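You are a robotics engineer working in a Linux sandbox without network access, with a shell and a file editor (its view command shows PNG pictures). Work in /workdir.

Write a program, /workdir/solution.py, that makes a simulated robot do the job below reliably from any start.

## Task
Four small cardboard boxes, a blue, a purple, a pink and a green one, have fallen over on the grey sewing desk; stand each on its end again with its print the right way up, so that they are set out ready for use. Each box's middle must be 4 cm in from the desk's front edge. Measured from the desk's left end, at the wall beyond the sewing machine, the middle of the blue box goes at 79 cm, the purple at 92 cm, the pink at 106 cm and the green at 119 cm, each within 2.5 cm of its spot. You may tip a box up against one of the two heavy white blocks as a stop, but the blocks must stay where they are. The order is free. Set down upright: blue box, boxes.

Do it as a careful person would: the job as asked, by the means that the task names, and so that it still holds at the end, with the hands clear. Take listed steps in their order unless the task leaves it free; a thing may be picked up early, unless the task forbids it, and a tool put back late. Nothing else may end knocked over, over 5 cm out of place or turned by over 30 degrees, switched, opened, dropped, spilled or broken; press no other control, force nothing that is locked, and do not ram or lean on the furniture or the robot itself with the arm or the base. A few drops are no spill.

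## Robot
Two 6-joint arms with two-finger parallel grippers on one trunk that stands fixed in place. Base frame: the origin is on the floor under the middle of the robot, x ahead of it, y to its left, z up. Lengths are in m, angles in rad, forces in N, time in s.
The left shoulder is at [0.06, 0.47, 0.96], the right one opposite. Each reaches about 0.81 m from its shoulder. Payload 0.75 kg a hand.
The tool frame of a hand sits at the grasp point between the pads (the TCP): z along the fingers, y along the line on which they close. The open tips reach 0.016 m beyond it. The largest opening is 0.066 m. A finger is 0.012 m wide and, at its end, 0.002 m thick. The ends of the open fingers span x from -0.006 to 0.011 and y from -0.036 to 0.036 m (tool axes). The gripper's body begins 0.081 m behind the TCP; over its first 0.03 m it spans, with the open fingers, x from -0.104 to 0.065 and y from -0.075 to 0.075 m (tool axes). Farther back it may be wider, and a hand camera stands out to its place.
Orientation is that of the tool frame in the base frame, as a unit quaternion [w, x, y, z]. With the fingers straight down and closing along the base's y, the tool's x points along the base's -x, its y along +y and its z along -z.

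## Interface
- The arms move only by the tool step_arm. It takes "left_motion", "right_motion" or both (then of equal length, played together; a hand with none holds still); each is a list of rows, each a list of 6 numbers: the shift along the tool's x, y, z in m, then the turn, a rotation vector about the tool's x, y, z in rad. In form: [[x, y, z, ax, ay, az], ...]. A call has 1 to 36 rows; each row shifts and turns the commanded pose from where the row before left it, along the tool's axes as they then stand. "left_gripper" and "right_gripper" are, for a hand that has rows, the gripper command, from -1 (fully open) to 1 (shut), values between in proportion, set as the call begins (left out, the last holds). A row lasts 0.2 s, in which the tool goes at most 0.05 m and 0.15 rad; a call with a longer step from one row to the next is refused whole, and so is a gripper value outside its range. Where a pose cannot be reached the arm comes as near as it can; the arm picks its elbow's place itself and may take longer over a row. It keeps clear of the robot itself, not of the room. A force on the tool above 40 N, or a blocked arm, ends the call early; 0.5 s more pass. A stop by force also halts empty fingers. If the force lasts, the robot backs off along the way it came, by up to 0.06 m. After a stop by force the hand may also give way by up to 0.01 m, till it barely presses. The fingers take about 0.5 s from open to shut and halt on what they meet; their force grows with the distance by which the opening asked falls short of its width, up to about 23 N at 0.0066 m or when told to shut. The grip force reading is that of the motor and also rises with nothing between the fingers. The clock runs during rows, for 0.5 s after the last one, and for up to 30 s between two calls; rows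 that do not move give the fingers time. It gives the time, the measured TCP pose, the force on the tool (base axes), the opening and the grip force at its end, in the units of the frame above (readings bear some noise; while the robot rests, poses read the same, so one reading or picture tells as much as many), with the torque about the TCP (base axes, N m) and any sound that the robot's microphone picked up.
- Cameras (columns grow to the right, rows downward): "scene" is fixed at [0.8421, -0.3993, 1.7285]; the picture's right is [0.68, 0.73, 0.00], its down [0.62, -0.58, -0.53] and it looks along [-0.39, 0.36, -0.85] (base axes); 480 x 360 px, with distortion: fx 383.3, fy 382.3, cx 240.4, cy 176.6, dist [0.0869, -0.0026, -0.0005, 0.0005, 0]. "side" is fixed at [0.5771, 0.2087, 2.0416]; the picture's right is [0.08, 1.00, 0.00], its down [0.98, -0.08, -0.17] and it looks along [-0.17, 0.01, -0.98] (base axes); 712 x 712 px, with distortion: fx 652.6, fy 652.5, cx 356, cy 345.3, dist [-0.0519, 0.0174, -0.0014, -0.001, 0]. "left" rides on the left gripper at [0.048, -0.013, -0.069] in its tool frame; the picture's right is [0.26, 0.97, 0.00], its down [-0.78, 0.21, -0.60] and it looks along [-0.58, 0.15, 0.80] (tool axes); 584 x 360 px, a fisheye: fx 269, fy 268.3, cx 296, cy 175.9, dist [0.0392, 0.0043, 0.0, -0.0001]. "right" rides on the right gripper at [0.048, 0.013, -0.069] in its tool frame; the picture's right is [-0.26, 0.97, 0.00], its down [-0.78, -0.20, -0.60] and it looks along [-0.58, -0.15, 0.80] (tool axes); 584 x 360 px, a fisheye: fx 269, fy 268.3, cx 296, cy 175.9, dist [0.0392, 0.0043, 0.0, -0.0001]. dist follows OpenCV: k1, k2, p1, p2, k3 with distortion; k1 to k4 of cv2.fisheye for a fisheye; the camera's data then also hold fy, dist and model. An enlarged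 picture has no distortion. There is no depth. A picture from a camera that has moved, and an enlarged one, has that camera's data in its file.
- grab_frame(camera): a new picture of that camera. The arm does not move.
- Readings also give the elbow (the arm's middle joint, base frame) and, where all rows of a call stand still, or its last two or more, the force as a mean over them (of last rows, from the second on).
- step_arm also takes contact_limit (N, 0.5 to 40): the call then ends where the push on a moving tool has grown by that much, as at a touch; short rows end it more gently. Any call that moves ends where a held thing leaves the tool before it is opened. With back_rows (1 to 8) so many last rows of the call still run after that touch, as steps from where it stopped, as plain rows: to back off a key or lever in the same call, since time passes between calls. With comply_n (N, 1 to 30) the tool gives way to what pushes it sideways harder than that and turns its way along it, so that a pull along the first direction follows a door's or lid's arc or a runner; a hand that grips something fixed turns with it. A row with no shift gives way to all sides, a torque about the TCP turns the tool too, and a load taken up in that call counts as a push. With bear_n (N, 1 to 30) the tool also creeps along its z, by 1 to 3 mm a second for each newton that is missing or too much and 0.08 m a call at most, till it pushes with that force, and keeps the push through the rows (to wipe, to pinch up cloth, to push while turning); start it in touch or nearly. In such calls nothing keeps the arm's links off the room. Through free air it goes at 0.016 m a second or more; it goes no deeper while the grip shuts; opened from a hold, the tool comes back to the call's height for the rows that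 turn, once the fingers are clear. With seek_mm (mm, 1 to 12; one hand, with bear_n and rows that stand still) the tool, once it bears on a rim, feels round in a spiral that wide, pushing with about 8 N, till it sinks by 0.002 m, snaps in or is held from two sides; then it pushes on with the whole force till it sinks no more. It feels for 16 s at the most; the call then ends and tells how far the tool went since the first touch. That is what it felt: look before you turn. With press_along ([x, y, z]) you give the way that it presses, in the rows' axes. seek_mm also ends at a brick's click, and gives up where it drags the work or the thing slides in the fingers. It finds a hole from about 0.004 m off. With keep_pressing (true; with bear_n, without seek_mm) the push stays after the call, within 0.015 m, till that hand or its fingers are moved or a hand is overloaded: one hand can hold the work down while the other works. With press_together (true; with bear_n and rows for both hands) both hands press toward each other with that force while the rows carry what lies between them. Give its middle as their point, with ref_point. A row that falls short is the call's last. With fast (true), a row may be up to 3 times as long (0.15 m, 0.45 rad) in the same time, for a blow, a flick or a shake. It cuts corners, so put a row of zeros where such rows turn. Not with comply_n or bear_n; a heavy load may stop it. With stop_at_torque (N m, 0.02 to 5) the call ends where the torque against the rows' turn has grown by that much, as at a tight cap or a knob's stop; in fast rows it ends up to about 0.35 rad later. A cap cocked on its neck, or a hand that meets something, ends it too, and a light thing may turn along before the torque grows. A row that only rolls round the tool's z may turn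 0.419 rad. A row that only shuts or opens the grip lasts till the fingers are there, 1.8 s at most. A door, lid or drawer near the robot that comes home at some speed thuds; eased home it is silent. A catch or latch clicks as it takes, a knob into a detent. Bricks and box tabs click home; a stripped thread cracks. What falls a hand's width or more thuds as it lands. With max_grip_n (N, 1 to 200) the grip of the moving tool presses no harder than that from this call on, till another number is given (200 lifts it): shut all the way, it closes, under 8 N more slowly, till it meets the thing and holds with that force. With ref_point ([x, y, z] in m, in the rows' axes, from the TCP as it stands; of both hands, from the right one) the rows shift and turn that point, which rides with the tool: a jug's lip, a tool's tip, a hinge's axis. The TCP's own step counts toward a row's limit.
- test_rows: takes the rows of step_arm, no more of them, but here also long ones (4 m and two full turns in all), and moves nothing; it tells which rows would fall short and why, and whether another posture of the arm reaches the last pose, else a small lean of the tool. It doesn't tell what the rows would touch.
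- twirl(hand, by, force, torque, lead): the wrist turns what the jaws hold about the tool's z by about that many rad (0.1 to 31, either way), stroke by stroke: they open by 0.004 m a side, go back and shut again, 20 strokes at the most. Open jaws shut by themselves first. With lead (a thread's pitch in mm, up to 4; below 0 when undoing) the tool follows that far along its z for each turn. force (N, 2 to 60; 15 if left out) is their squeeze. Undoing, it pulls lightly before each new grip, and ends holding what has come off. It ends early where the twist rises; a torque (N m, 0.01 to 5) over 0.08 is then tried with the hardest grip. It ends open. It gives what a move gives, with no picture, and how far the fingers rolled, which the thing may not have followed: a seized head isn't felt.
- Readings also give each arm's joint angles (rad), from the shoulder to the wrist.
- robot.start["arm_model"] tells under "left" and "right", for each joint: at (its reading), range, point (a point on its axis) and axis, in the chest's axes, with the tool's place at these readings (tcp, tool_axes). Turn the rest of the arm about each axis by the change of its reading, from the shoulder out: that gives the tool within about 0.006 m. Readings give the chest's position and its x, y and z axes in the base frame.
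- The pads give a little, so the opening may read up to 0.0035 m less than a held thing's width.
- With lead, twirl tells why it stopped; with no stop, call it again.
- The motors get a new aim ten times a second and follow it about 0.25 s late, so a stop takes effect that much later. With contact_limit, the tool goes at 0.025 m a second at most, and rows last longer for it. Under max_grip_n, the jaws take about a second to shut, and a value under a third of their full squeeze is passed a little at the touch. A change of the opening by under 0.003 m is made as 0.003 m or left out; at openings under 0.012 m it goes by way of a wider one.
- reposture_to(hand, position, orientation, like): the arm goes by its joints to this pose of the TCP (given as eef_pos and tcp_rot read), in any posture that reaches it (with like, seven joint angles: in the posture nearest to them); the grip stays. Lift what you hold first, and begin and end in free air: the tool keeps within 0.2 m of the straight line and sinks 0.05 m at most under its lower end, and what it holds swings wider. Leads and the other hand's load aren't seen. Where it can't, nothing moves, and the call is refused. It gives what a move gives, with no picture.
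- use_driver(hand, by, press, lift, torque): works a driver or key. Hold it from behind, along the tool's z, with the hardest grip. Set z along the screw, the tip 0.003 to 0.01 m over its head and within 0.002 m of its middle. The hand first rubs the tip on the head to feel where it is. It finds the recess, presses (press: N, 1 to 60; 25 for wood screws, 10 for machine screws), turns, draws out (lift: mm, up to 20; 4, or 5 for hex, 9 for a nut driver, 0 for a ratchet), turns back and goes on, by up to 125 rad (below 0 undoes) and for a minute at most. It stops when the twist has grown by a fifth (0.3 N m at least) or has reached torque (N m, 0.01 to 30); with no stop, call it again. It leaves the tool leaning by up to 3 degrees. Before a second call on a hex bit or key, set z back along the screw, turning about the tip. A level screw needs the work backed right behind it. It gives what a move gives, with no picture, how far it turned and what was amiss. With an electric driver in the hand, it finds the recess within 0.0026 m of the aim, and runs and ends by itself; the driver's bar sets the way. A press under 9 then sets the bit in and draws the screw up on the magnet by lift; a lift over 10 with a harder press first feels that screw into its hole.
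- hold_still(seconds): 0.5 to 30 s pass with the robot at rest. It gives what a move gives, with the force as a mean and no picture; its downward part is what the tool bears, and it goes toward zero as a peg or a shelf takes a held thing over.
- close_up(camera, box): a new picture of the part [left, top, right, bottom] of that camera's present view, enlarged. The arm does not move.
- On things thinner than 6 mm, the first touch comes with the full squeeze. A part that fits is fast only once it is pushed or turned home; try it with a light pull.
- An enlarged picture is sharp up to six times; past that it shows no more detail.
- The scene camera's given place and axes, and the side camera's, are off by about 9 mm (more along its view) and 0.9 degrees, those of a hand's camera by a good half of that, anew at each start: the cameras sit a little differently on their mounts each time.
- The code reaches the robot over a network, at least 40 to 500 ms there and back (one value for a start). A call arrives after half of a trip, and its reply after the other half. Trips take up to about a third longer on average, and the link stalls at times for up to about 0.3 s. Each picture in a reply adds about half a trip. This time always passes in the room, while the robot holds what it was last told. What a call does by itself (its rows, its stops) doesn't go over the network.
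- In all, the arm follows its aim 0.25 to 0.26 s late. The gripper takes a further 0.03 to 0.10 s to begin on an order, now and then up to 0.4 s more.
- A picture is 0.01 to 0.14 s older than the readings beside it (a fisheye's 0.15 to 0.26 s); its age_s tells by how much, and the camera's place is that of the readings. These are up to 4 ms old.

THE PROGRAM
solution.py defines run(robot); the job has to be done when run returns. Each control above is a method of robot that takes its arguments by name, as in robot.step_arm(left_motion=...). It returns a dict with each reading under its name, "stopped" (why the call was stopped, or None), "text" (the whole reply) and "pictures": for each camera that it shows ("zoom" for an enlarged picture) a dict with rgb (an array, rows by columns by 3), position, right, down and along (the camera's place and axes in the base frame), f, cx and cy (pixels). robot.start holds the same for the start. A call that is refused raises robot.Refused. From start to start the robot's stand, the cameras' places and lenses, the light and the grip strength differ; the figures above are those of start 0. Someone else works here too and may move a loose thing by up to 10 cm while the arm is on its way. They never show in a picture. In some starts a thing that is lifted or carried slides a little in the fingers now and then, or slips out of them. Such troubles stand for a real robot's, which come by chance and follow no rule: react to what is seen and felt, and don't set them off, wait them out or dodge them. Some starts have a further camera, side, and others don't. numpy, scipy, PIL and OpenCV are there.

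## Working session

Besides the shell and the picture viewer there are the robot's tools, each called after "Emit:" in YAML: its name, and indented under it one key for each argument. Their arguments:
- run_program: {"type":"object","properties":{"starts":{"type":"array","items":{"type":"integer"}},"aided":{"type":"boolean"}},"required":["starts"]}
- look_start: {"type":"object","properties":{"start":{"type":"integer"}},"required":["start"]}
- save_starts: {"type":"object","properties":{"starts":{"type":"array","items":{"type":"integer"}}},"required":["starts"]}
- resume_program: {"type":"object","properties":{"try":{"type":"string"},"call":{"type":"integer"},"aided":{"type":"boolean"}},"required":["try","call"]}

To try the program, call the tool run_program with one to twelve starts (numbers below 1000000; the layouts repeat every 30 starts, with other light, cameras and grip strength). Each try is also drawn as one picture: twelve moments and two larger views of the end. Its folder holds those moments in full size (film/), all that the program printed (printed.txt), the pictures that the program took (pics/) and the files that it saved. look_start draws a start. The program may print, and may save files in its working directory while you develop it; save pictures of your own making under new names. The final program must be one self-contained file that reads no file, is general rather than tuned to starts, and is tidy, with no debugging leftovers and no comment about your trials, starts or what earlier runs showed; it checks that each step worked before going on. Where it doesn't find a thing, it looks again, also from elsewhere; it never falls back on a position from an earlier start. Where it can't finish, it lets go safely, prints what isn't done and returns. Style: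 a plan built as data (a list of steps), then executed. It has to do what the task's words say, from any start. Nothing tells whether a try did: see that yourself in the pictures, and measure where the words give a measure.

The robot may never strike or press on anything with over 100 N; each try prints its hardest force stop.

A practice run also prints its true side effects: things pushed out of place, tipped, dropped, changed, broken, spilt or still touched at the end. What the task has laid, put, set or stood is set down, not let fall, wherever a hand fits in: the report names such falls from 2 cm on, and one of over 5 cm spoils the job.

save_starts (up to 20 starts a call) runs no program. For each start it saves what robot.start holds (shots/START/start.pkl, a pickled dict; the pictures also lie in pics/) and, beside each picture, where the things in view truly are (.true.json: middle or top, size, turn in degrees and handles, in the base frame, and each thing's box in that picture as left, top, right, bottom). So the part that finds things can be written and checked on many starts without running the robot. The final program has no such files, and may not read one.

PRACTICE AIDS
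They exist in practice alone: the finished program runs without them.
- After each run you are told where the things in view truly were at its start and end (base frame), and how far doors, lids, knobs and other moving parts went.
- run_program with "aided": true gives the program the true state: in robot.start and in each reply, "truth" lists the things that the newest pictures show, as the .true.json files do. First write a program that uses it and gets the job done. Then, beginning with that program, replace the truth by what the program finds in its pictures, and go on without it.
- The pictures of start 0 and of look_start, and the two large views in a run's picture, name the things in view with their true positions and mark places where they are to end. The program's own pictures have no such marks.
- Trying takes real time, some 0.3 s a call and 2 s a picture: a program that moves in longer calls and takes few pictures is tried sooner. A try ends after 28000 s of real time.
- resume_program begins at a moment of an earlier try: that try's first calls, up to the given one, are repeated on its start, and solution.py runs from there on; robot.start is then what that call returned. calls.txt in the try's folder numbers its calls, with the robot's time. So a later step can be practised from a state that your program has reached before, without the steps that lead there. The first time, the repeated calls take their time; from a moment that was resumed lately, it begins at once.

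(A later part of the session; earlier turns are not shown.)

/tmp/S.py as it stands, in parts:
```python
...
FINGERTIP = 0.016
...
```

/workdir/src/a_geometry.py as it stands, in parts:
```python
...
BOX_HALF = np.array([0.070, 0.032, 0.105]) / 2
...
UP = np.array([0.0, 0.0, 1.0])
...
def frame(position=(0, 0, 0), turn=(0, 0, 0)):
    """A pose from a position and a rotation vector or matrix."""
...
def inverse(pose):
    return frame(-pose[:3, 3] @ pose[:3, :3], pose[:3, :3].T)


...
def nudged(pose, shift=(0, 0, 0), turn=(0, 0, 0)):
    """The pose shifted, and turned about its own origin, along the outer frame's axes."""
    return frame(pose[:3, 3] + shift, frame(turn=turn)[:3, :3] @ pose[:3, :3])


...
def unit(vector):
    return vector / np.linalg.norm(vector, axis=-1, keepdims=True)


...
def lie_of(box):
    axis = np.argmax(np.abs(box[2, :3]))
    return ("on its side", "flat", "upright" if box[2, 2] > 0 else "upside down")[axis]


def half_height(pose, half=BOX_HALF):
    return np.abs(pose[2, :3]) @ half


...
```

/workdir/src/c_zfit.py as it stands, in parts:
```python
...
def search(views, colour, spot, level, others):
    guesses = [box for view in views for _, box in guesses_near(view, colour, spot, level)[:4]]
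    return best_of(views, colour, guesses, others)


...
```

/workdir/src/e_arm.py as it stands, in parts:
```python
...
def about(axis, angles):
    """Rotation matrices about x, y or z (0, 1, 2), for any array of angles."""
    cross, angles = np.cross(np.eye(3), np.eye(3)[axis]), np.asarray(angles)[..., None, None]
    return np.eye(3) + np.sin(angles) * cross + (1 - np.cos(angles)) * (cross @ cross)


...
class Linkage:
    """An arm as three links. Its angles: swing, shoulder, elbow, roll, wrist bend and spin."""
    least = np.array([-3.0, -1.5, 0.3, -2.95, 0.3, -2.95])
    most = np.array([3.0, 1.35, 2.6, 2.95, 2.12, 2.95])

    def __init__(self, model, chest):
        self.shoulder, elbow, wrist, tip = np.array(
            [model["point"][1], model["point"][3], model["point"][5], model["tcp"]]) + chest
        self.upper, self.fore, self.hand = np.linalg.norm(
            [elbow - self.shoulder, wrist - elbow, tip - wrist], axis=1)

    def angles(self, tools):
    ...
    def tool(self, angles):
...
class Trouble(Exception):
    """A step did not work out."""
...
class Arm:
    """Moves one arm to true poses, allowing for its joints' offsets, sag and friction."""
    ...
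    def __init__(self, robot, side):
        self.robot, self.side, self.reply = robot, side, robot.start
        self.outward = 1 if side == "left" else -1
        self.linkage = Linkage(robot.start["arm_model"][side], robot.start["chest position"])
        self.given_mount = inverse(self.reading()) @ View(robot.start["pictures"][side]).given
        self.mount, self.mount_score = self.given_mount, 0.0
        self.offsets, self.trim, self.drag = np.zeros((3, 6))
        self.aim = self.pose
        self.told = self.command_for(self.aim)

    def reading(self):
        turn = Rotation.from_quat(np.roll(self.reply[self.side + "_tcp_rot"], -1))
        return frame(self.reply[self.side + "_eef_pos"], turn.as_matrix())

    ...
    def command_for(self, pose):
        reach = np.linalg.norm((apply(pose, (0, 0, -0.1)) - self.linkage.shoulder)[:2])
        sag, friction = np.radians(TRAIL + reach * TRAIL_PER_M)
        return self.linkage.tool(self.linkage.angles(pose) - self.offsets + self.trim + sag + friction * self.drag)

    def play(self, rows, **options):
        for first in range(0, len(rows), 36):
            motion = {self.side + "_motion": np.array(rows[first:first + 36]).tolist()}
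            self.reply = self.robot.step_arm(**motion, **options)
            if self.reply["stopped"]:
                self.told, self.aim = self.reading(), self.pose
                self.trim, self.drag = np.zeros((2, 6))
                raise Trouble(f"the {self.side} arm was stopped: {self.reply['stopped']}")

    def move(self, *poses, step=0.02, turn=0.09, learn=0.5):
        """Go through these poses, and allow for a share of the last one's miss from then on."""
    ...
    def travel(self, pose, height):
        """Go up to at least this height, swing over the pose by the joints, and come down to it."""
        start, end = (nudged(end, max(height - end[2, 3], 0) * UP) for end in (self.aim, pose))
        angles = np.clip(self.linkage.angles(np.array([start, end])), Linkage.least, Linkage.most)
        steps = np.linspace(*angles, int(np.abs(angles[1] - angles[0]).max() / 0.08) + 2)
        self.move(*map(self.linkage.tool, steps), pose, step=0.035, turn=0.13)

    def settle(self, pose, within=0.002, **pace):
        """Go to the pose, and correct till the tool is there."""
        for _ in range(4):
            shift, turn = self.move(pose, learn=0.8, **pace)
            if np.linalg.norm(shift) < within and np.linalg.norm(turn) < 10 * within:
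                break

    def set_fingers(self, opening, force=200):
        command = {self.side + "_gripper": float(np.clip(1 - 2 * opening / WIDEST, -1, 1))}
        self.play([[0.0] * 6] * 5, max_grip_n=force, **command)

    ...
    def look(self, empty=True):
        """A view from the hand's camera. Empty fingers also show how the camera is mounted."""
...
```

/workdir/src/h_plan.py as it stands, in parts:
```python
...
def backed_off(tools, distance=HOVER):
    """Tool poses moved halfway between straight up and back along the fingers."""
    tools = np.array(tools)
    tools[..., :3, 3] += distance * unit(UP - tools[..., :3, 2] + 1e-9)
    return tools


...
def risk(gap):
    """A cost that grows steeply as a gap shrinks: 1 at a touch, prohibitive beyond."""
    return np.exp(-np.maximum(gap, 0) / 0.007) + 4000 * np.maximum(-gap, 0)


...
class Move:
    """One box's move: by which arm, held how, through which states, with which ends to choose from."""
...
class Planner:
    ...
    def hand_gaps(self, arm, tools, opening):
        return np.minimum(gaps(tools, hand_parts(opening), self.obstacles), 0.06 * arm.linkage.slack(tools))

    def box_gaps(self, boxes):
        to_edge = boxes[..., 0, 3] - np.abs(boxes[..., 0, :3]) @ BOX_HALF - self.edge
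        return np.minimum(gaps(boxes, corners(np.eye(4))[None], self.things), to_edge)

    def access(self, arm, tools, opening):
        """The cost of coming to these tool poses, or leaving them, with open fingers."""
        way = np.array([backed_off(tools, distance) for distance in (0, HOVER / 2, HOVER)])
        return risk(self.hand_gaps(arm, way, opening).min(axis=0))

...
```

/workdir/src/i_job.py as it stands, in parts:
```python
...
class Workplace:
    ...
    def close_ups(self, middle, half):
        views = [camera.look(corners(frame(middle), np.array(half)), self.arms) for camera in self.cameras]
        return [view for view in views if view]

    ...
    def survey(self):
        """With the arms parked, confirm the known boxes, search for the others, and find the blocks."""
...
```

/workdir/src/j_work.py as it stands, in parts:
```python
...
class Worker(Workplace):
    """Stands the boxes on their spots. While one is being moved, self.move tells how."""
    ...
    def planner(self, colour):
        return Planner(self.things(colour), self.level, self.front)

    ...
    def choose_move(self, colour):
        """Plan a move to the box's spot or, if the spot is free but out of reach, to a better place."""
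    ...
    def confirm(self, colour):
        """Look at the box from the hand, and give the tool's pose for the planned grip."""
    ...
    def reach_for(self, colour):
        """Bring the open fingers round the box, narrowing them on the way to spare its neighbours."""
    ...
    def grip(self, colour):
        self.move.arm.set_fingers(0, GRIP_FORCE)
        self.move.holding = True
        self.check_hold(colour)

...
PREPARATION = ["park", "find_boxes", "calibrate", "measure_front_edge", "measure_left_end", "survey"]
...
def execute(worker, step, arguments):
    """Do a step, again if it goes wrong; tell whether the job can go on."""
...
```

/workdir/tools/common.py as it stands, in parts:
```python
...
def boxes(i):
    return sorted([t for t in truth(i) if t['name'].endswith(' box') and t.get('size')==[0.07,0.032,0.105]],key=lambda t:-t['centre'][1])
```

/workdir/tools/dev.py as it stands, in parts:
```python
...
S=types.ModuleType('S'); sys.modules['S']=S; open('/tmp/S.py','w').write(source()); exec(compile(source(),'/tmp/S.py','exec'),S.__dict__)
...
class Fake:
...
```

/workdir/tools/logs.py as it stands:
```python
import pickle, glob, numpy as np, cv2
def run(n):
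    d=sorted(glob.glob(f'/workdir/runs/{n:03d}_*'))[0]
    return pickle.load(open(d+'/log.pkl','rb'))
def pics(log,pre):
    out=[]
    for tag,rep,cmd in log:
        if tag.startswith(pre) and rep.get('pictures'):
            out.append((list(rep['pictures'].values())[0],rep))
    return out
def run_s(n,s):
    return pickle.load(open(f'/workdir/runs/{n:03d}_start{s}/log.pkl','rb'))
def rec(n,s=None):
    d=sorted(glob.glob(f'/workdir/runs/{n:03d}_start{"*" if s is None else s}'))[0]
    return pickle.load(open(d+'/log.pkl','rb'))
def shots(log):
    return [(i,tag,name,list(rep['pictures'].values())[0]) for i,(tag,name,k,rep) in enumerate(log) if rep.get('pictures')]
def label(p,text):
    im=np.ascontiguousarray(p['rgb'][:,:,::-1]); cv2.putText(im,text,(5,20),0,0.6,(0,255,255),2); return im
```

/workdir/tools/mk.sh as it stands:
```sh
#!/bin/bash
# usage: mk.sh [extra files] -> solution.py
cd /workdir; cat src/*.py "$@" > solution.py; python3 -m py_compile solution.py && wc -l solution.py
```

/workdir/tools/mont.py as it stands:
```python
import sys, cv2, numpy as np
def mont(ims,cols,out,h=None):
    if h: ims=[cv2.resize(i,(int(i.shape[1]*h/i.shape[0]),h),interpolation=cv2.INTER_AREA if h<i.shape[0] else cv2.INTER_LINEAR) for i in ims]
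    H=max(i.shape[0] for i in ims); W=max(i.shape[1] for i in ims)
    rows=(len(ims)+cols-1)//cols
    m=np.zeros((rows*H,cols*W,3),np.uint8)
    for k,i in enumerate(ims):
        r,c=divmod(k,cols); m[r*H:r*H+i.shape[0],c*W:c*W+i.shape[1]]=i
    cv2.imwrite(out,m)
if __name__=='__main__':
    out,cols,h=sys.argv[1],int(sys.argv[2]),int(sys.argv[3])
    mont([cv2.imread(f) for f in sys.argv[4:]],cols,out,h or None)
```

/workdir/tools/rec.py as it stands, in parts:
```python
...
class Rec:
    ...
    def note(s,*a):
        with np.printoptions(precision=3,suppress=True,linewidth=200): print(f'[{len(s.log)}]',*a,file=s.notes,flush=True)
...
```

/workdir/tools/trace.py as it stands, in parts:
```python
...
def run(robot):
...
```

```bash
cd /workdir
cat > tools/x_pinch.py <<'E'

# ---- experiment: edge pinch on a flat box
def pinch_from(side, up, pitch, spin, depth, th=45):
    th=np.radians(th)
    inward = -np.array([side*np.sin(th), up*np.cos(th), 0.0])
    across = np.cross(inward, UP)
    axes = np.column_stack([np.cross(across, inward), across, inward]) @ about(1, pitch) @ about(2, spin)
    tips = BOX_HALF * (side, up, 0) - depth * unit(np.array([side,up,0.]))
    return frame(tips - FINGERTIP * axes[:, 2], axes)
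def rolled(box, point, axis, angle):
    return frame(point) @ frame(turn=axis*angle) @ frame(-point) @ box
def topple(w,c,way):
    w.choose_move(c); w.reach_for(c); w.grip(c); arm=w.move.arm; box=w.boxes[c]
    n=box[:3,1]*np.sign(box[1,1]*way); p=box[:3,3]+n*0.016-UP*half_height(box); ax=np.cross(UP,n)
    arm.move(*[nudged(rolled(box,p,ax,a),0.004*UP)@w.move.grip for a in np.linspace(0,0.6,8)])
    arm.set_fingers(0.06); arm.move(arm.aim@frame((0,0,-0.06)),step=0.008); w.survey()
def tb(r): return [(t['centre'],t['foot_top_z']) for t in r.truth if t.get('size')==[0.07,0.032,0.105] and t['centre'][1]<w_y[0]]
w_y=[0]
def _real_run(r):
    w=Worker(r)
    for s in PREPARATION: getattr(w,s)()
    c='green'; w_y[0]=w.boxes[c][1,3]+0.02
    topple(w,c,-1)
    for depth,force,th in ((0.012,10,45),(0.012,18,40),(0.015,18,50)):
        box=w.boxes[c]
        if lie_of(box)!='flat': topple(w,c,-1); box=w.boxes[c]
        up=np.sign(box[2,1]); P=w.planner(c); opts=[]
        for arm,side,pitch,spin in product(w.arms,(-1,1),np.radians([-30,-15,0,15,30]),(0,np.pi)):
            g=pinch_from(side,up,pitch,spin,depth,th); n=-side*box[:3,0]; p=box[:3,3]+n*0.035-UP*0.016
            route=np.array([nudged(rolled(box,p,np.cross(UP,n),a),UP*0.003*min(1,a*5)-n*0.03*np.sin(a)**2*(a>0.3)) for a in np.linspace(0,np.pi/2,19)])
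            cost=P.access(arm,(box@g)[None],0.038)[0]+risk(np.minimum(P.hand_gaps(arm,route@g,0.024),P.box_gaps(route))).max()+abs(pitch)
            opts.append((cost,arm,g,route,side,pitch,spin))
        cost,arm,g,route,*k=min(opts,key=lambda o:o[0]); r.note('pinch',cost,arm.side,k)
        w.move=Move(cost,arm,g,route)
        try:
            arm.set_fingers(2*depth+0.014)
            w.travel(arm,backed_off(box@g,0.1)); arm.settle(backed_off(w.confirm(c),0.055),0.003); tool=w.confirm(c)
            fix=tool@inverse(box@g)
            arm.settle(backed_off(tool,0.015)); arm.settle(tool,0.002,step=0.005); arm.look(False); r.note('at',tb(r))
            arm.set_fingers(0,force); arm.look(False); w.close_ups(box[:3,3],(0.09,0.09,0.03)); r.note('shut',arm.opening,r.log[-4][3][arm.side+'_grasp_force'],tb(r))
            for part in (route[1:4],route[4:10],route[10:]):
                arm.move(*(fix@part@g),learn=0.3); arm.look(False); w.close_ups(box[:3,3],(0.09,0.09,0.03)); r.note('roll',arm.opening,tb(r))
        except Trouble as t: r.note('trouble',t)
        arm.set_fingers(0.045); arm.move(backed_off(arm.aim),step=0.01); w.survey()
E
tools/mk.sh tools/rec.py tools/trace.py tools/x_pinch.py
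```

```text
1572 solution.py
```

Emit:
run_program:
  starts: [12]
  aided: true

```text
start 12: the program ran to its end; ended at 299 s after 185 calls; force stops 0; side effects: none; picture: runs/013_start12/film.png
truly, at the start (base frame, m): fabric dye box middle [0.487, 0.176, 0.755], turned 92.0 degrees; desk front top [0.42, 0.23, 0.72], turned -90.0 degrees; fabric dye box middle [0.489, -0.08, 0.755], turned 88.0 degrees; fabric dye box middle [0.49, 0.12, 0.755], turned 159.0 degrees; colour sheets box middle [0.49, -0.02, 0.755], turned -167.0 degrees; salt block middle [0.59, -0.05, 0.75], turned -90.0 degrees; salt block middle [0.59, 0.15, 0.75], turned -90.0 degrees
truly, at the end (base frame, m): fabric dye box middle [0.487, 0.176, 0.755], turned 92.0 degrees; desk front top [0.42, 0.23, 0.72], turned -90.0 degrees; fabric dye box middle [0.484, -0.12, 0.736], turned -98.0 degrees; fabric dye box middle [0.49, 0.12, 0.755], turned 159.0 degrees; colour sheets box middle [0.49, -0.02, 0.755], turned -167.0 degrees
truly, parts that move: clothes peg jaw turns from 0 (shut) to 18 (open) degrees: -0 at the start, -0 to -0 on the way, -0 at the end; right sewing drawer slides from 0 (shut) to 360 (open) mm: 0 at the start, 0 to 0 on the way, 0 at the end; clothes peg jaw turns from 0 (shut) to 18 (open) degrees: -0 at the start, -0 to -0 on the way, -0 at the end; clothes peg jaw turns from 0 (shut) to 18 (open) degrees: -0 at the start, -0 to -0 on the way, -0 at the end; contact plate of the iron dock slides from 0 (shut) to 4 (open) mm: -0 at the start, -0 to -0 on the way, -0 at the end; stitch dial turns from 0 (shut) to 180 (open) degrees: 0 at the start, 0 to 0 on the way, 0 at the end; clutch dial turns from 0 (shut) to 90 (open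) degrees: 0 at the start, 0 to 0 on the way, 0 at the end; sewing machine handwheel turns from 0 (shut) to 360 (open) degrees: -0 at the start, -0 to -0 on the way, -0 at the end
```

```bash
cd /workdir && grep -E "pinch|\] at |shut|roll|trouble|TROUBLE|green flat|green on|search green|Error" runs/013_start12/notes.txt | cut -c1-190 | tail -40; cat > /tmp/m.py <<'E'
import sys; sys.path.insert(0,'/workdir/tools')
from logs import *; from mont import mont
n,s,a,b=map(int,sys.argv[1:5]); cams=sys.argv[5].split(',')
st,log=rec(n,s)
ims=[label(p,str(i)) for i,tag,name,p in shots(log) if a<=i<=b and log[i][2]['camera'] in cams]
mont(ims[:12],4,'/workdir/view/m.png',240)
E
```

```text
[8] search green at [ 0.48068851 -0.07089037  0.755     ] 0.80 on its side [ 0.482 -0.07 ] -0 cpu 0.5
      green on its side [ 0.487 -0.082] -1 err [-2.2 -1.8 -3.8] yaw 88.0 tilt 90 cpu 9.4
      green on its side [ 0.487 -0.082] -0 err [-2.3 -1.9 -3.8] yaw 88.0 tilt 90 cpu 1.5
[71] search green at [ 0.47925566 -0.12539174  0.7321993 ] 0.88 flat [ 0.481 -0.123] -97 cpu 2.2
      green flat [ 0.481 -0.123] -97 err [-2.3 -2.1 -3.8] yaw -97.0 tilt 90 cpu 6.1
[71] pinch 39.68036194524948 right [1, np.float64(0.0), 0]
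[88] at [([0.483, -0.121, 0.736], [0.72, 0.752])]
[92] shut 0.0 22.1 [([0.484, -0.121, 0.736], [0.72, 0.752])]
[96] roll 0.0 [([0.484, -0.12, 0.736], [0.72, 0.752])]
[100] roll 0.0 [([0.484, -0.12, 0.736], [0.72, 0.752])]
[104] roll 0.0 [([0.484, -0.12, 0.736], [0.72, 0.752])]
      green flat [ 0.481 -0.122] -98 err [-2.9 -1.7 -3.8] yaw -98.0 tilt 90 cpu 1.5
[109] pinch 44.212670342658484 right [1, np.float64(0.0), 0]
[126] at [([0.484, -0.12, 0.736], [0.72, 0.752])]
[130] shut 0.0006 0.1 [([0.484, -0.12, 0.736], [0.72, 0.752])]
[134] roll 0.0006 [([0.484, -0.12, 0.736], [0.72, 0.752])]
[138] roll 0.0006 [([0.484, -0.12, 0.736], [0.72, 0.752])]
[142] roll 0.0006 [([0.484, -0.12, 0.736], [0.72, 0.752])]
      green flat [ 0.481 -0.122] -98 err [-2.9 -1.7 -3.8] yaw -98.0 tilt 90 cpu 1.6
[147] pinch 36.20512760588858 right [1, np.float64(0.0), 0]
[164] at [([0.484, -0.12, 0.736], [0.72, 0.752])]
[168] shut 0.0 5.2 [([0.484, -0.12, 0.736], [0.72, 0.752])]
[172] roll 0.0 [([0.484, -0.12, 0.736], [0.72, 0.752])]
[176] roll 0.0 [([0.484, -0.12, 0.736], [0.72, 0.752])]
[180] roll 0.0 [([0.484, -0.12, 0.736], [0.72, 0.752])]
      green flat [ 0.481 -0.122] -98 err [-2.9 -1.7 -3.8] yaw -98.0 tilt 90 cpu 1.6
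[185] final blue on its side  purple on its side  pink on its side  green flat  | [([0.487, 0.176, 0.755], 90), ([0.484, -0.12, 0.736], 90), ([0.49, 0.12, 0.755], 90), ([0.49, -0.02, 0.755],
```

```bash
cd /workdir
cp /tmp/m.py tools/m.py; python3 tools/m.py 13 12 84 130 right,scene; sed -n '/\[71\] pinch/,/\[96\] roll/p' runs/013_start12/notes.txt | cut -c1-170
```

```text
[71] pinch 39.68036194524948 right [1, np.float64(0.0), 0]
[73] move right [ 0.47086016 -0.19855981  0.84341568] miss [ -8.   -2.2 -42.7] [8.8 3.8 1.5] F [4.0, 1.0, 6.7] cpu 0.0
[74] best_of green 0.94 survey  cpu 0.1
[74] confirm green err [-1.1  0.1 -3.8] yaw -97.0 tilt 90 cpu 0.1
[75] move right [ 0.47405547 -0.17922058  0.80200342] miss [  1.3   5.6 -15.3] [ 8.3 -0.5  1.9] F [-11.4, -6.2, 4.6] cpu 0.0
[76] move right [ 0.47405547 -0.17922058  0.80200342] miss [ 10.9   1.1 -10.6] [ 6.6 -3.   0.8] F [2.1, 2.7, 3.3] cpu 0.0
[77] move right [ 0.47405547 -0.17922058  0.80200342] miss [11.6  1.5 -9.7] [ 6.6 -3.3  0.9] F [1.2, 1.3, 3.5] cpu 0.0
[78] move right [ 0.47405547 -0.17922058  0.80200342] miss [12.   1.6 -9.4] [ 6.7 -3.3  0.9] F [1.5, -0.1, 4.4] cpu 0.0
[79] best_of green 0.96 survey  cpu 0.1
[79] confirm green err [-1.3 -0.5 -3.8] yaw -97.0 tilt 90 cpu 0.2
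[80] move right [ 0.47606818 -0.16489043  0.76515134] miss [12.2  8.4 -7.6] [ 6.9 -3.3  0.6] F [-10.4, -6.6, 6.6] cpu 0.0
[81] move right [ 0.47606818 -0.16489043  0.76515134] miss [  7.8   5.  -10.8] [ 6.3 -2.8  0.7] F [-12.2, -5.2, 5.0] cpu 0.0
[82] move right [ 0.47606818 -0.16489043  0.76515134] miss [  7.6   5.  -10.8] [ 6.3 -2.8  0.7] F [-11.6, -4.5, 5.5] cpu 0.0
[83] move right [ 0.47606818 -0.16489043  0.76515134] miss [ 7.3  4.9 -9.5] [ 6.3 -2.8  0.7] F [-9.4, -5.4, 5.1] cpu 0.0
[84] move right [ 0.47683743 -0.159214    0.75128821] miss [10.   8.5 -7.4] [ 6.8 -3.3  0.7] F [-10.6, -6.6, 7.5] cpu 0.0
[85] move right [ 0.47683743 -0.159214    0.75128821] miss [ 6.8  7.1 -9. ] [ 6.6 -2.9  0.6] F [-12.6, -6.8, 5.9] cpu 0.0
[86] move right [ 0.47683743 -0.159214    0.75128821] miss [ 6.5  7.  -9. ] [ 6.6 -2.7  0.5] F [-4.4, -2.8, 5.1] cpu 0.0
[87] move right [ 0.47683743 -0.159214    0.75128821] miss [ 6.4  6.8 -9.1] [ 6.6 -2.6  0.6] F [1.3, -1.6, 3.7] cpu 0.0
[88] at [([0.483, -0.121, 0.736], [0.72, 0.752])]
[92] shut 0.0 22.1 [([0.484, -0.121, 0.736], [0.72, 0.752])]
[93] move right [ 0.47834563 -0.14778162  0.77193099] miss [ 9.5  7.5 -3.7] [ 8.1 -3.8 -0.1] F [-3.5, -2.4, -8.0] cpu 0.0
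[96] roll 0.0 [([0.484, -0.12, 0.736], [0.72, 0.752])]
```

View /workdir/view/m.png

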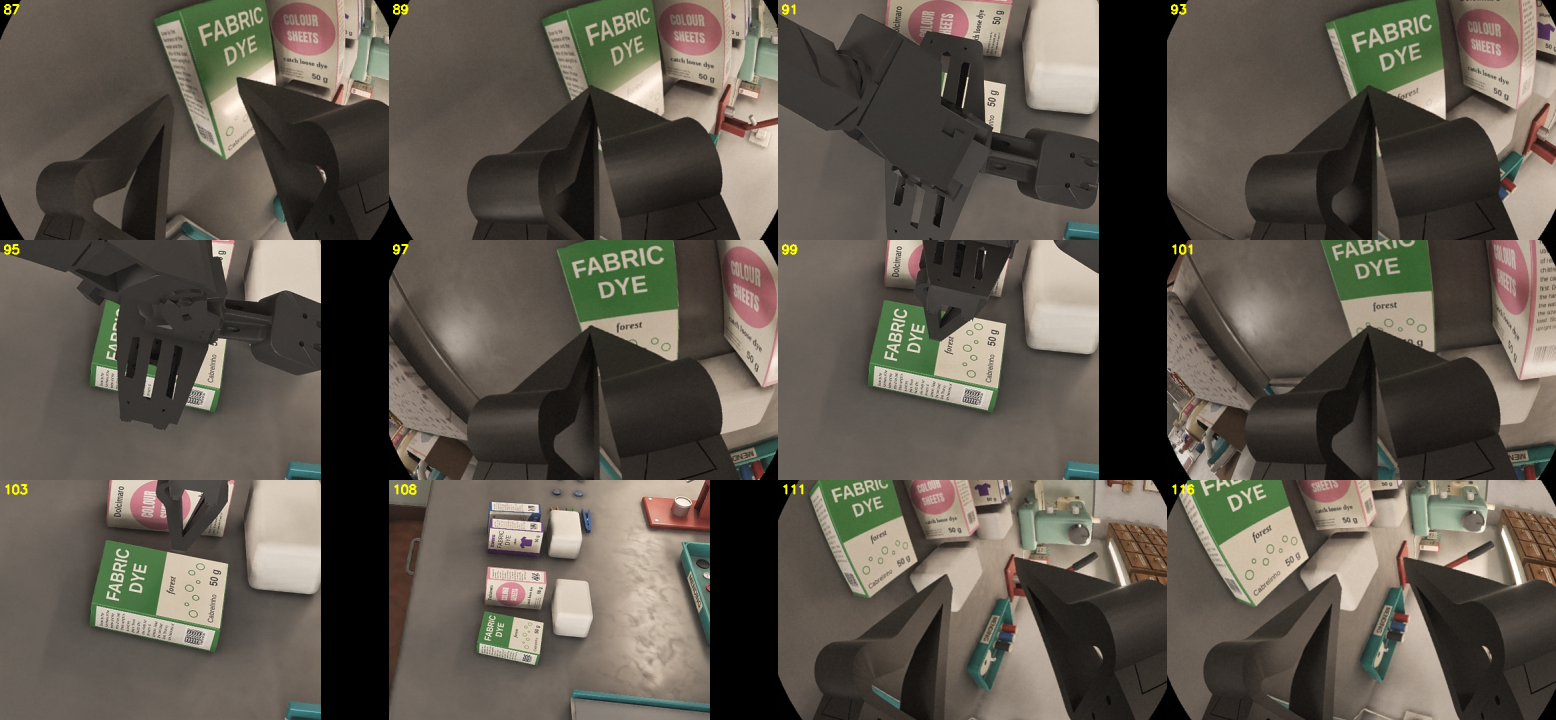

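```bash
cd /workdir && cat > /tmp/a.py <<'E'
import sys; sys.path.insert(0,'tools')
from dev import *
st,log=rec(13,12); A=S.Arm(Fake(st),'right')
for i in (72,74,77,86,92,96,100,101):
    tag,name,k,rep=log[i]
    if name=='step_arm':
        A.reply=rep; print(i,np.array(rep['right_joint angles']),A.linkage.angles(A.reading()),rep['text'][:0],rep['stopped'])
print([np.round(r,2) for r in st['arm_model']['right']['range']])
print(log[86][3]['text'][:300])
E
python3 /tmp/a.py
```

```text
72 [0.415 0.394 0.    1.766 0.745 0.695 0.003] [0.415 0.59  1.57  0.744 0.697 0.007]  None
74 [ 0.435  0.553  0.     1.77   0.888  0.632 -0.113] [ 0.434  0.749  1.573  0.884  0.631 -0.108]  None
77 [ 0.433  0.569  0.     1.777  0.929  0.672 -0.134] [ 0.433  0.765  1.581  0.926  0.671 -0.131]  None
86 [ 0.457  0.721  0.     1.707  1.03   0.613 -0.251] [ 0.458  0.916  1.512  1.027  0.611 -0.25 ]  None
92 [0.564 0.707 0.    1.532 0.405 0.724 0.412] [0.564 0.903 1.337 0.405 0.723 0.413]  None
96 [ 0.73   0.956  0.     0.934 -0.147  1.372  0.916] [ 0.73   1.153  0.735 -0.147  1.375  0.918]  None
100 [ 0.782  1.215  0.     0.391 -0.264  1.731  0.922] [ 0.782  1.408  0.2   -0.263  1.728  0.924]  None
[array([-3.05,  3.05]), array([-1.82,  1.22]), array([0., 0.]), array([0.03, 3.11]), array([-3.05,  3.05]), array([-1.83,  2.2 ]), array([-3.05,  3.05])]
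clock: 182.8
left_eef_pos: [0.1728, 0.224, 1.0539]
left_tcp_rot: [-0.004, 0.51, 0.86, 0.004]
left_ft_force: [0.9, -1.3, -0.5]
left_wrist_torque: [-0.06, -0.02, -0.02]
left_opening: 0.0659
left_grasp_force: 0.3
left_joint angles: [1.143, -0.283, 0.0, 1.892, -0.002, 1.546, 0.073]
left_elbow: [0.049, 0
```

```bash
cd /workdir && sed -n '/\[52\]/,/\[71\] pinch/p' runs/013_start12/notes.txt | grep move | cut -c1-150; sed -n '/\[96\] roll/,/\[126\] at/p' runs/013_start12/notes.txt | grep move | cut -c1-150;  cat > /tmp/a.py <<'E'
import sys; sys.path.insert(0,'tools')
from dev import *
st,log=rec(13,12)
for i,(tag,name,k,rep) in enumerate(log):
    t=rep['text']
    if name=='step_arm' and not t.startswith('clock'): print(i,t[:t.index('clock')][:200])
    ex=set(rep)-set(log[0][3])-{'pictures','left_mean force','right_mean force'}
    if ex and name=='step_arm' and any('joints allow' not in e for e in ex): print(i,{e:rep[e] for e in ex})
E
python3 /tmp/a.py | cut -c1-300 | head -20
```

```text
[52] move right [ 0.44068172 -0.08197374  0.80517498] miss [0.1 1.6 1.4] [ 0.3 -0.1 -0. ] F [-8.7, -11.7, 5.9] cpu 0.0
[53] move right [ 0.44068172 -0.08197374  0.80517498] miss [-1.6 -0.8 -0.6] [-0.3  0.2  0.2] F [-5.4, -8.6, 5.1] cpu 0.0
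[54] move right [ 0.44755418 -0.08210631  0.78639329] miss [ 2.  -1.  -0.7] [ 0.2  0.1 -0.1] F [-9.1, -10.6, 5.9] cpu 0.0
[56] move right [ 0.45212437 -0.08219447  0.77390347] miss [ 1.2  0.  -0.4] [ 0.  -0.1  0. ] F [-9.0, -10.9, 6.3] cpu 0.0
[60] fit_held green 0.83 moved [1.2 0.  0.2] -0.3 open 0.0314 F 8.5 err [-2.9 -1.5 -4.3] yaw 89.0 tilt 90 mine 90 hand [-1.9  0.6 -0.5] low -1 cpu 0.8
[61] move right [ 0.45033827 -0.11593059  0.77665797] miss [  0.4 -10.3  -2.3] [ 9.2 -0.2 -0.2] F [9.0, 11.6, -11.3] cpu 0.0
[63] move right [ 0.4115991  -0.14155649  0.81463942] miss [ -4.8  -4.1 -19.9] [10.5  3.  -1.6] F [9.3, 9.2, -8.6] cpu 0.0
[65] move right [ 0.17 -0.22  1.05] miss [ -7.9 -28.4  -9.9] [14.4  1.3 -0.9] F [1.3, 0.6, -10.2] cpu 0.1
[97] move right [ 0.48091062 -0.12844777  0.79553124] miss [3.9 9.5 4.5] [ 8.9 -4.   0.2] F [-20.1, -18.9, 1.3] cpu 0.0
[101] move right [ 0.48712649 -0.08217062  0.79215434] miss [ -4.4  34.8 -12.5] [-27.8   3.5  -0.6] F [-18.6, -19.5, 1.9] cpu 0.0
[106] move right [ 0.48965331 -0.06316388  0.83833181] miss [26.6 77.8 -8.1] [-21.1   4.3   0.7] F [24.3, 25.8, -1.7] cpu 0.0
[107] move right [ 0.17 -0.22  1.05] miss [-29.8  60.4  47.7] [-25.5   9.4  -3.4] F [6.3, 7.9, 4.6] cpu 0.0
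[111] move right [ 0.47126931 -0.19201973  0.84593999] miss [-43.6 -37.5 -11.1] [-24.9   6.5  -3.6] F [-13.5, -7.0, 5.9] cpu 0.0
[113] move right [ 0.47607598 -0.17445493  0.80399418] miss [-47.2 -39.6 -38.6] [-24.6  10.1   0. ] F [-13.4, -6.5, 6.3] cpu 0.0
[114] move right [ 0.47607598 -0.17445493  0.80399418] miss [-43.9 -33.9 -32.9] [-24.1   9.9   0.5] F [14.6, 6.7, -8.6] cpu 0.0
[115] move right [ 0.47607598 -0.17445493  0.80399418] miss [-43.8 -33.8 -33. ] [-24.1   9.9   0.5] F [13.9, 5.9, -9.6] cpu 0.0
[116] move right [ 0.47607598 -0.17445493  0.80399418] miss [-43.8 -33.7 -33.1] [-24.1   9.7   0.5] F [12.3, 6.2, -8.2] cpu 0.0
[118] move right [ 0.47799311 -0.16156095  0.76590026] miss [-48.5 -54.2 -46.4] [-24.2   9.7  -0.2] F [-12.1, -7.6, 7.5] cpu 0.0
[119] move right [ 0.47799311 -0.16156095  0.76590026] miss [-47.3 -48.4 -41.8] [-23.9   9.8   0.2] F [14.9, 8.5, -10.4] cpu 0.0
[120] move right [ 0.47799311 -0.16156095  0.76590026] miss [-47.2 -48.3 -42. ] [-23.9   9.8   0.2] F [12.0, 6.4, -10.7] cpu 0.0
[121] move right [ 0.47799311 -0.16156095  0.76590026] miss [-47.2 -48.2 -42.2] [-23.9   9.8   0.2] F [10.3, 6.5, -10.3] cpu 0.0
[122] move right [ 0.47872821 -0.15649491  0.7518008 ] miss [-50.1 -59.7 -50.9] [-24.2   9.8  -0.5] F [-12.8, -8.1, 7.5] cpu 0.0
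[123] move right [ 0.47872821 -0.15649491  0.7518008 ] miss [-48.8 -55.4 -46.9] [-24.    9.4  -0. ] F [14.3, 7.3, -9.6] cpu 0.0
[124] move right [ 0.47872821 -0.15649491  0.7518008 ] miss [-48.7 -55.2 -47.1] [-24.    9.4  -0. ] F [13.4, 6.6, -9.7] cpu 0.0
[125] move right [ 0.47872821 -0.15649491  0.7518008 ] miss [-48.7 -55.1 -47.2] [-24.    9.4  -0. ] F [12.4, 7.5, -9.2] cpu 0.0
60 {'right hand out of reach, approached as far as the arm can': 'row 7 (row 7: joint 6 at its end (1 is at the shoulder); short by 0.007 m and 0.07 rad)', "right joints allow a turn about the tool's z of": [0.0, -6.109]}
100 {'right hand out of reach, approached as far as the arm can': 'row 3 (row 3: joint 2 at its end (1 is at the shoulder); short by 0.005 m and 0.07 rad)', "right joints allow a turn about the tool's z of": [2.094, -3.84]}
```

```bash
cd /workdir && python3 - <<'E'
s=open('src/e_arm.py').read()
s=s.replace('''        self.offsets, self.trim, self.drag = np.zeros((3, 6))
        self.aim = self.pose
        self.told = self.command_for(self.aim)
''','''        self.offsets = np.zeros(6)
        self.take_bearings()

    def take_bearings(self):
        """Reckon from where the tool rests which pose the robot has been told."""
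        self.trim, self.drag = np.zeros((2, 6))
        self.aim = self.pose
        self.told = self.command_for(self.aim)
''')
s=s.replace('''        return self.linkage.tool(self.linkage.angles(pose) - self.offsets + self.trim + sag + friction * self.drag)
''','''        angles = self.linkage.angles(pose) - self.offsets + self.trim + sag + friction * self.drag
        return self.linkage.tool(np.clip(angles, Linkage.least - 0.1, Linkage.most + 0.05))
''')
s=s.replace('''            if self.reply["stopped"]:
                self.told, self.aim = self.reading(), self.pose
                self.trim, self.drag = np.zeros((2, 6))
                raise Trouble(f"the {self.side} arm was stopped: {self.reply['stopped']}")
''','''            hitch = self.reply["stopped"] or ("out of reach" in self.reply["text"] and "out of reach")
            if hitch:
                self.take_bearings()
                raise Trouble(f"the {self.side} arm did not finish its move: {hitch}")
''')
s=s.replace('''        self.move(*map(self.linkage.tool, steps), pose, step=0.035, turn=0.13)
''','''        shift, turn = self.move(*map(self.linkage.tool, steps), pose, step=0.035, turn=0.13)
        if np.linalg.norm(shift) > 0.015 or np.linalg.norm(turn) > 0.05:
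            self.take_bearings()
            self.move(pose)
''')
s=s.replace('''            if np.linalg.norm(shift) < within and np.linalg.norm(turn) < 10 * within:
                break
''','''            miss = max(np.linalg.norm(shift), np.linalg.norm(turn) / 10)
            if miss < within:
                return
        if miss > 0.008:
            raise Trouble(f"the {self.side} hand does not get to its aim")
''')
s=s.replace("least = np.array([-3.0, -1.5, 0.3, -2.95, 0.3, -2.95])","least = np.array([-2.9, -1.5, 0.3, -2.92, 0.3, -2.92])")
open('src/e_arm.py','w').write(s)
s=open('tools/x_pinch.py').read()
s=s.replace("c='green'; w_y[0]=w.boxes[c][1,3]+0.02","c='blue'; w_y[0]=w.boxes[c][1,3]-0.02").replace("t['centre'][1]<w_y[0]","t['centre'][1]>w_y[0]").replace("topple(w,c,-1)","topple(w,c,1)").replace("np.linspace(0,np.pi/2,19)","np.linspace(0,1.3,19)")
s=s.replace("    arm.move(*[nudged(rolled","    with suppress(Trouble): arm.move(*[nudged(rolled")
open('tools/x_pinch.py','w').write(s)
E
tools/mk.sh tools/rec.py tools/trace.py tools/x_pinch.py
python3 - <<'E'
import re,glob,numpy as np
# how large are ordinary misses?
M=[]
for f in glob.glob('/workdir/runs/011_*/notes.txt'):
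    for l in open(f):
        m=re.search(r'move \w+ \[(.*?)\] miss \[(.*?)\] \[(.*?)\]',l)
        if m: M.append([float(m.group(1).split()[2]),np.linalg.norm([float(x) for x in m.group(2).split()]),np.linalg.norm([float(x) for x in m.group(3).split()])])
M=np.array(M); print(len(M),np.percentile(M[:,1],[50,90,99,100]),np.percentile(M[:,2],[50,90,99,100]))
E
grep -l "out of reach" runs/011*/log.pkl runs/009*/log.pkl
```

```text
1584 solution.py
724 [1.63248205 3.082207   4.73961475 6.23698645] [0.37416574 0.64031242 0.98698157 1.52970585]
```

Emit:
run_program:
  starts: [14]
  aided: true

```text
start 14: the program ran to its end; ended at 225 s after 105 calls; force stops 0; side effects: none; picture: runs/014_start14/film.png
truly, at the start (base frame, m): fabric dye box middle [0.487, 0.176, 0.755], turned 92.0 degrees; desk front top [0.42, 0.23, 0.72], turned -90.0 degrees; fabric dye box middle [0.489, -0.08, 0.755], turned 88.0 degrees; fabric dye box middle [0.49, 0.12, 0.755], turned 159.0 degrees; colour sheets box middle [0.49, -0.02, 0.755], turned -167.0 degrees; salt block middle [0.59, 0.15, 0.75], turned -90.0 degrees; clothes peg middle [0.585, 0.229, 0.725], turned -74.0 degrees; clothes peg jaw middle [0.594, 0.23, 0.725], turned to -0.0 degrees (shut 0.0, open 18.0); stitch dial middle [0.678, 0.505, 0.945], turned to 0.0 degrees (shut 0.0, open 180.0); fabric-wrapped button blank middle [0.59, 0.33, 0.723], turned -90.0 degrees; clothes peg middle [0.615, 0.229, 0.725], turned -82.0 degrees; clothes peg jaw middle [0.624, 0.228, 0.725], turned to -0.0 degrees (shut 0.0, open 18.0); sewing machine handwheel middle [0.75, 0.437, 0.955], turned to -0.0 degrees (shut 0.0, open 360.0); empty bobbin middle [0.6, 0.39, 0.726], turned -90.0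 degrees; clothes peg middle [0.645, 0.23, 0.725], turned -90.0 degrees; clothes peg jaw middle [0.654, 0.228, 0.725], turned to -0.0 degrees (shut 0.0, open 18.0)
truly, at the end (base frame, m): fabric dye box middle [0.513, 0.19, 0.755], turned 90.0 degrees; desk front top [0.42, 0.23, 0.72], turned -90.0 degrees; fabric dye box middle [0.489, -0.08, 0.755], turned 88.0 degrees; fabric dye box middle [0.497, 0.117, 0.754], turned -90.0 degrees; colour sheets box middle [0.49, -0.02, 0.755], turned -167.0 degrees
truly, parts that move: clothes peg jaw turns from 0 (shut) to 18 (open) degrees: -0 at the start, -0 to -0 on the way, -0 at the end; stitch dial turns from 0 (shut) to 180 (open) degrees: 0 at the start, 0 to 0 on the way, 0 at the end; clothes peg jaw turns from 0 (shut) to 18 (open) degrees: -0 at the start, -0 to -0 on the way, -0 at the end; sewing machine handwheel turns from 0 (shut) to 360 (open) degrees: -0 at the start, -0 to -0 on the way, -0 at the end; clothes peg jaw turns from 0 (shut) to 18 (open) degrees: -0 at the start, -0 to -0 on the way, -0 at the end; right sewing drawer slides from 0 (shut) to 360 (open) mm: 0 at the start, 0 to 0 on the way, 0 at the end; contact plate of the iron dock slides from 0 (shut) to 4 (open) mm: -0 at the start, -0 to -0 on the way, -0 at the end; clutch dial turns from 0 (shut) to 90 (open) degrees: 0 at the start, 0 to 0 on the way, 0 at the end
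Traceback (most recent call last):
  File "solution.py", line 1535, in run
    try: _real_run(r)
         ~~~~~~~~~^^^
  File "solution.py", line 1566, in _real_run
    if lie_of(box)!='flat': topple(w,c,1); box=w.boxes[c]
                            ~~~~~~^^^^^^^
  File "solution.py", line 1553, in topple
    w.choose_move(c); w.reach_for(c); w.grip(c); arm=w.move.arm; box=w.boxes[c]
    ~~~~~~~~~~~~~^^^
  File "solution.py", line 1507, in g
    try: out=f(*a,**k)
             ~^^^^^^^^
  File "solution.py", line 1304, in choose_move
    raise Stuck(f"there is no way to move the {colour} box")
<run_path>.Stuck: there is no way to move the blue box
```

```bash
cd /workdir
sed -n '/grip  cpu/,$p' runs/014_start14/notes.txt | grep -v "best_of" | cut -c1-170 | head -50; python3 tools/m.py 14 14 56 105 scene
```

```text
[59] grip  cpu 0.3
[60] TROUBLE in move the left arm did not finish its move: out of reach
[62] move left [0.42789003 0.2203529  0.83316583] miss [-3.9 -4.4 -9.6] [ 1.1  0.2 -2.3] F [11.0, -6.3, -8.0] cpu 0.0
[63] move left [0.17 0.22 1.05] miss [-10.6  -6.1  -9. ] [ 0.7 -0.  -2.7] F [2.2, -1.1, -8.1] cpu 0.0
[64] move left [0.17 0.22 1.05] miss [ 1.3  0.1 -6. ] [0.9 0.3 0.3] F [2.1, -2.0, 6.7] cpu 0.0
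[66] find_blocks [array([ 0.588, -0.046]), array([0.588, 0.154])] cpu 0.8
[66] survey 
      blue on its side [0.497 0.188] 3 err [-2.6  4.4 -4.3] yaw -87.0 tilt 90
      purple on its side [0.488 0.124] -0 err [-2.3  4.5 -2.4] yaw 159.0 tilt 90
      pink on its side [ 0.488 -0.015] 0 err [-2.   5.  -2.4] yaw -167.0 tilt 90
      green on its side [ 0.488 -0.075] -0 err [-1.1  5.1 -2.4] yaw 88.0 tilt 90 cpu 1.7
[66] best_move 2.07 left lean 30->-60/23 to [ 3.28000000e-01  2.52900000e-01  1.57079633e+00 -4.44089210e-16
  0.00000000e+00] lift 0.015 cpu 0.6
[66] choose_move  cpu 0.7
[68] move left [0.44724218 0.1858247  0.85984671] miss [ 1.1  6.  -5.2] [ 0.7 -0.4  0.3] F [1.1, -2.7, 6.4] cpu 0.0
[69] confirm blue err [-1.4  4.  -4.3] yaw -87.0 tilt 90 cpu 0.2
[70] move left [0.46036703 0.18642003 0.81775307] miss [ 2.3  2.5 -2.3] [ 0.4 -0.1  0. ] F [-7.1, 5.5, 4.3] cpu 0.0
[71] move left [0.46036703 0.18642003 0.81775307] miss [-0.7  1.4 -1.2] [0.5 0.3 0.1] F [-4.5, 6.0, 3.6] cpu 0.0
[72] confirm blue err [-0.8  4.2 -4.3] yaw -87.0 tilt 90 cpu 0.2
[73] move left [0.46379939 0.18655562 0.80574129] miss [ 1.3 -1.3  2.2] [-0.5 -0.5  0.2] F [-9.7, 8.3, 5.2] cpu 0.0
[74] move left [0.46379939 0.18655562 0.80574129] miss [-1.1 -0.6  0.6] [-0.2  0.2 -0.1] F [-5.1, 5.0, 4.6] cpu 0.0
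[75] move left [0.4689262  0.18680072 0.78641111] miss [ 2.1 -0.4 -0. ] [ 0.1 -0.1  0. ] F [-9.9, 7.6, 5.4] cpu 0.0
[77] move left [0.47477076 0.18708014 0.76437471] miss [ 1.1  0.1 -0.2] [-0.2  0.1 -0.1] F [-10.0, 7.5, 7.0] cpu 0.0
[77] reach_for  cpu 0.4
[81] fit_held blue 0.86 moved [0.4 0.  1.5] 0.0 open 0.0309 F 9.9 err [-1.9  4.9 -4.9] yaw 152.0 tilt 90 mine 90 hand [-1.8  0.2 -1.3] low -2 cpu 0.2
[81] grip  cpu 0.3
[82] TROUBLE in move the left arm did not finish its move: out of reach
[84] move left [0.451211   0.2246048  0.82494546] miss [-4.8 -6.6 -8.6] [ 0.4 -0.1 -2.6] F [10.6, -5.6, -9.6] cpu 0.0
[85] move left [0.17 0.22 1.05] miss [-13.7  -8.  -14.6] [ 0.5 -1.4 -2. ] F [1.2, -0.9, -8.2] cpu 0.0
[86] move left [0.17 0.22 1.05] miss [ 1.7  0.9 -3.2] [ 0.5 -0.   0.3] F [3.8, -5.2, 6.6] cpu 0.0
[88] find_blocks [array([ 0.588, -0.046]), array([0.592, 0.155])] cpu 0.9
[88] survey 
      blue on its side [0.511 0.194] 2 err [-2.   4.3 -3.9] yaw -89.0 tilt 90
      purple on its side [0.488 0.124] -0 err [-2.4  4.4 -2.4] yaw 159.0 tilt 90
      pink on its side [ 0.488 -0.015] 0 err [-2.   5.  -2.4] yaw -167.0 tilt 90
      green on its side [ 0.488 -0.075] -0 err [-1.2  5.1 -2.4] yaw 88.0 tilt 90 cpu 1.8
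[88] pinch 67.22943010640445 left [1, np.float64(-0.2617993877991494), 3.141592653589793]
[90] move left [0.49444187 0.13841793 0.88041953] miss [10.1 -3.5  4.8] [-0.2 -1.   0.3] F [1.0, -2.4, 1.6] cpu 0.0
[91] confirm blue err [-7.1  5.  -3.9] yaw -89.0 tilt 90 cpu 0.2
[92] move left [0.49481112 0.15647209 0.83988671] miss [ 0.7  4.7 -8. ] [1.  0.3 0.2] F [17.8, -22.3, -4.8] cpu 0.0
[93] move left [0.49481112 0.15647209 0.83988671] miss [-1.   0.7 -0.2] [0.4 0.2 0.2] F [3.3, -4.2, 4.4] cpu 0.0
[94] confirm blue err [-7.4  5.2 -3.9] yaw -89.0 tilt 90 cpu 0.2
[95] move left [0.49988655 0.17145073 0.8030675 ] miss [-0.2  0.7 -0.7] [-0.2  0.2 -0. ] F [5.6, -7.3, 4.4] cpu 0.0
[96] move left [0.50186189 0.17707533 0.78930299] miss [  0.5   3.1 -11.4] [0.1 0.2 0.9] F [-16.8, 13.7, 16.7] cpu 0.0
[97] move left [0.50186189 0.17707533 0.78930299] miss [ -1.3   5.1 -10.9] [0.6 0.7 0.5] F [0.2, -8.4, 19.5] cpu 0.0
[98] move left [0.50186189 0.17707533 0.78930299] miss [-1.6  1.  -9.1] [0.  0.6 0.2] F [-11.2, 5.1, 24.3] cpu 0.0
[99] move left [0.50186189 0.17707533 0.78930299] miss [-2.5 -0.3 -8.7] [ 0.2  0.5 -0.1] F [-9.5, 4.9, 24.5] cpu 0.0
[99] trouble the left hand does not get to its aim
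[101] move left [0.49527742 0.15832666 0.83518471] miss [-2.6 -0.9  1.6] [ 1.8  0.7 -1.3] F [6.3, -6.6, -0.3] cpu 0.0
[103] move left [0.17 0.22 1.05] miss [-3.2  2.9  5.6] [-1.  -0.6 -1. ] F [6.6, -11.0, 5.3] cpu 0.0
```

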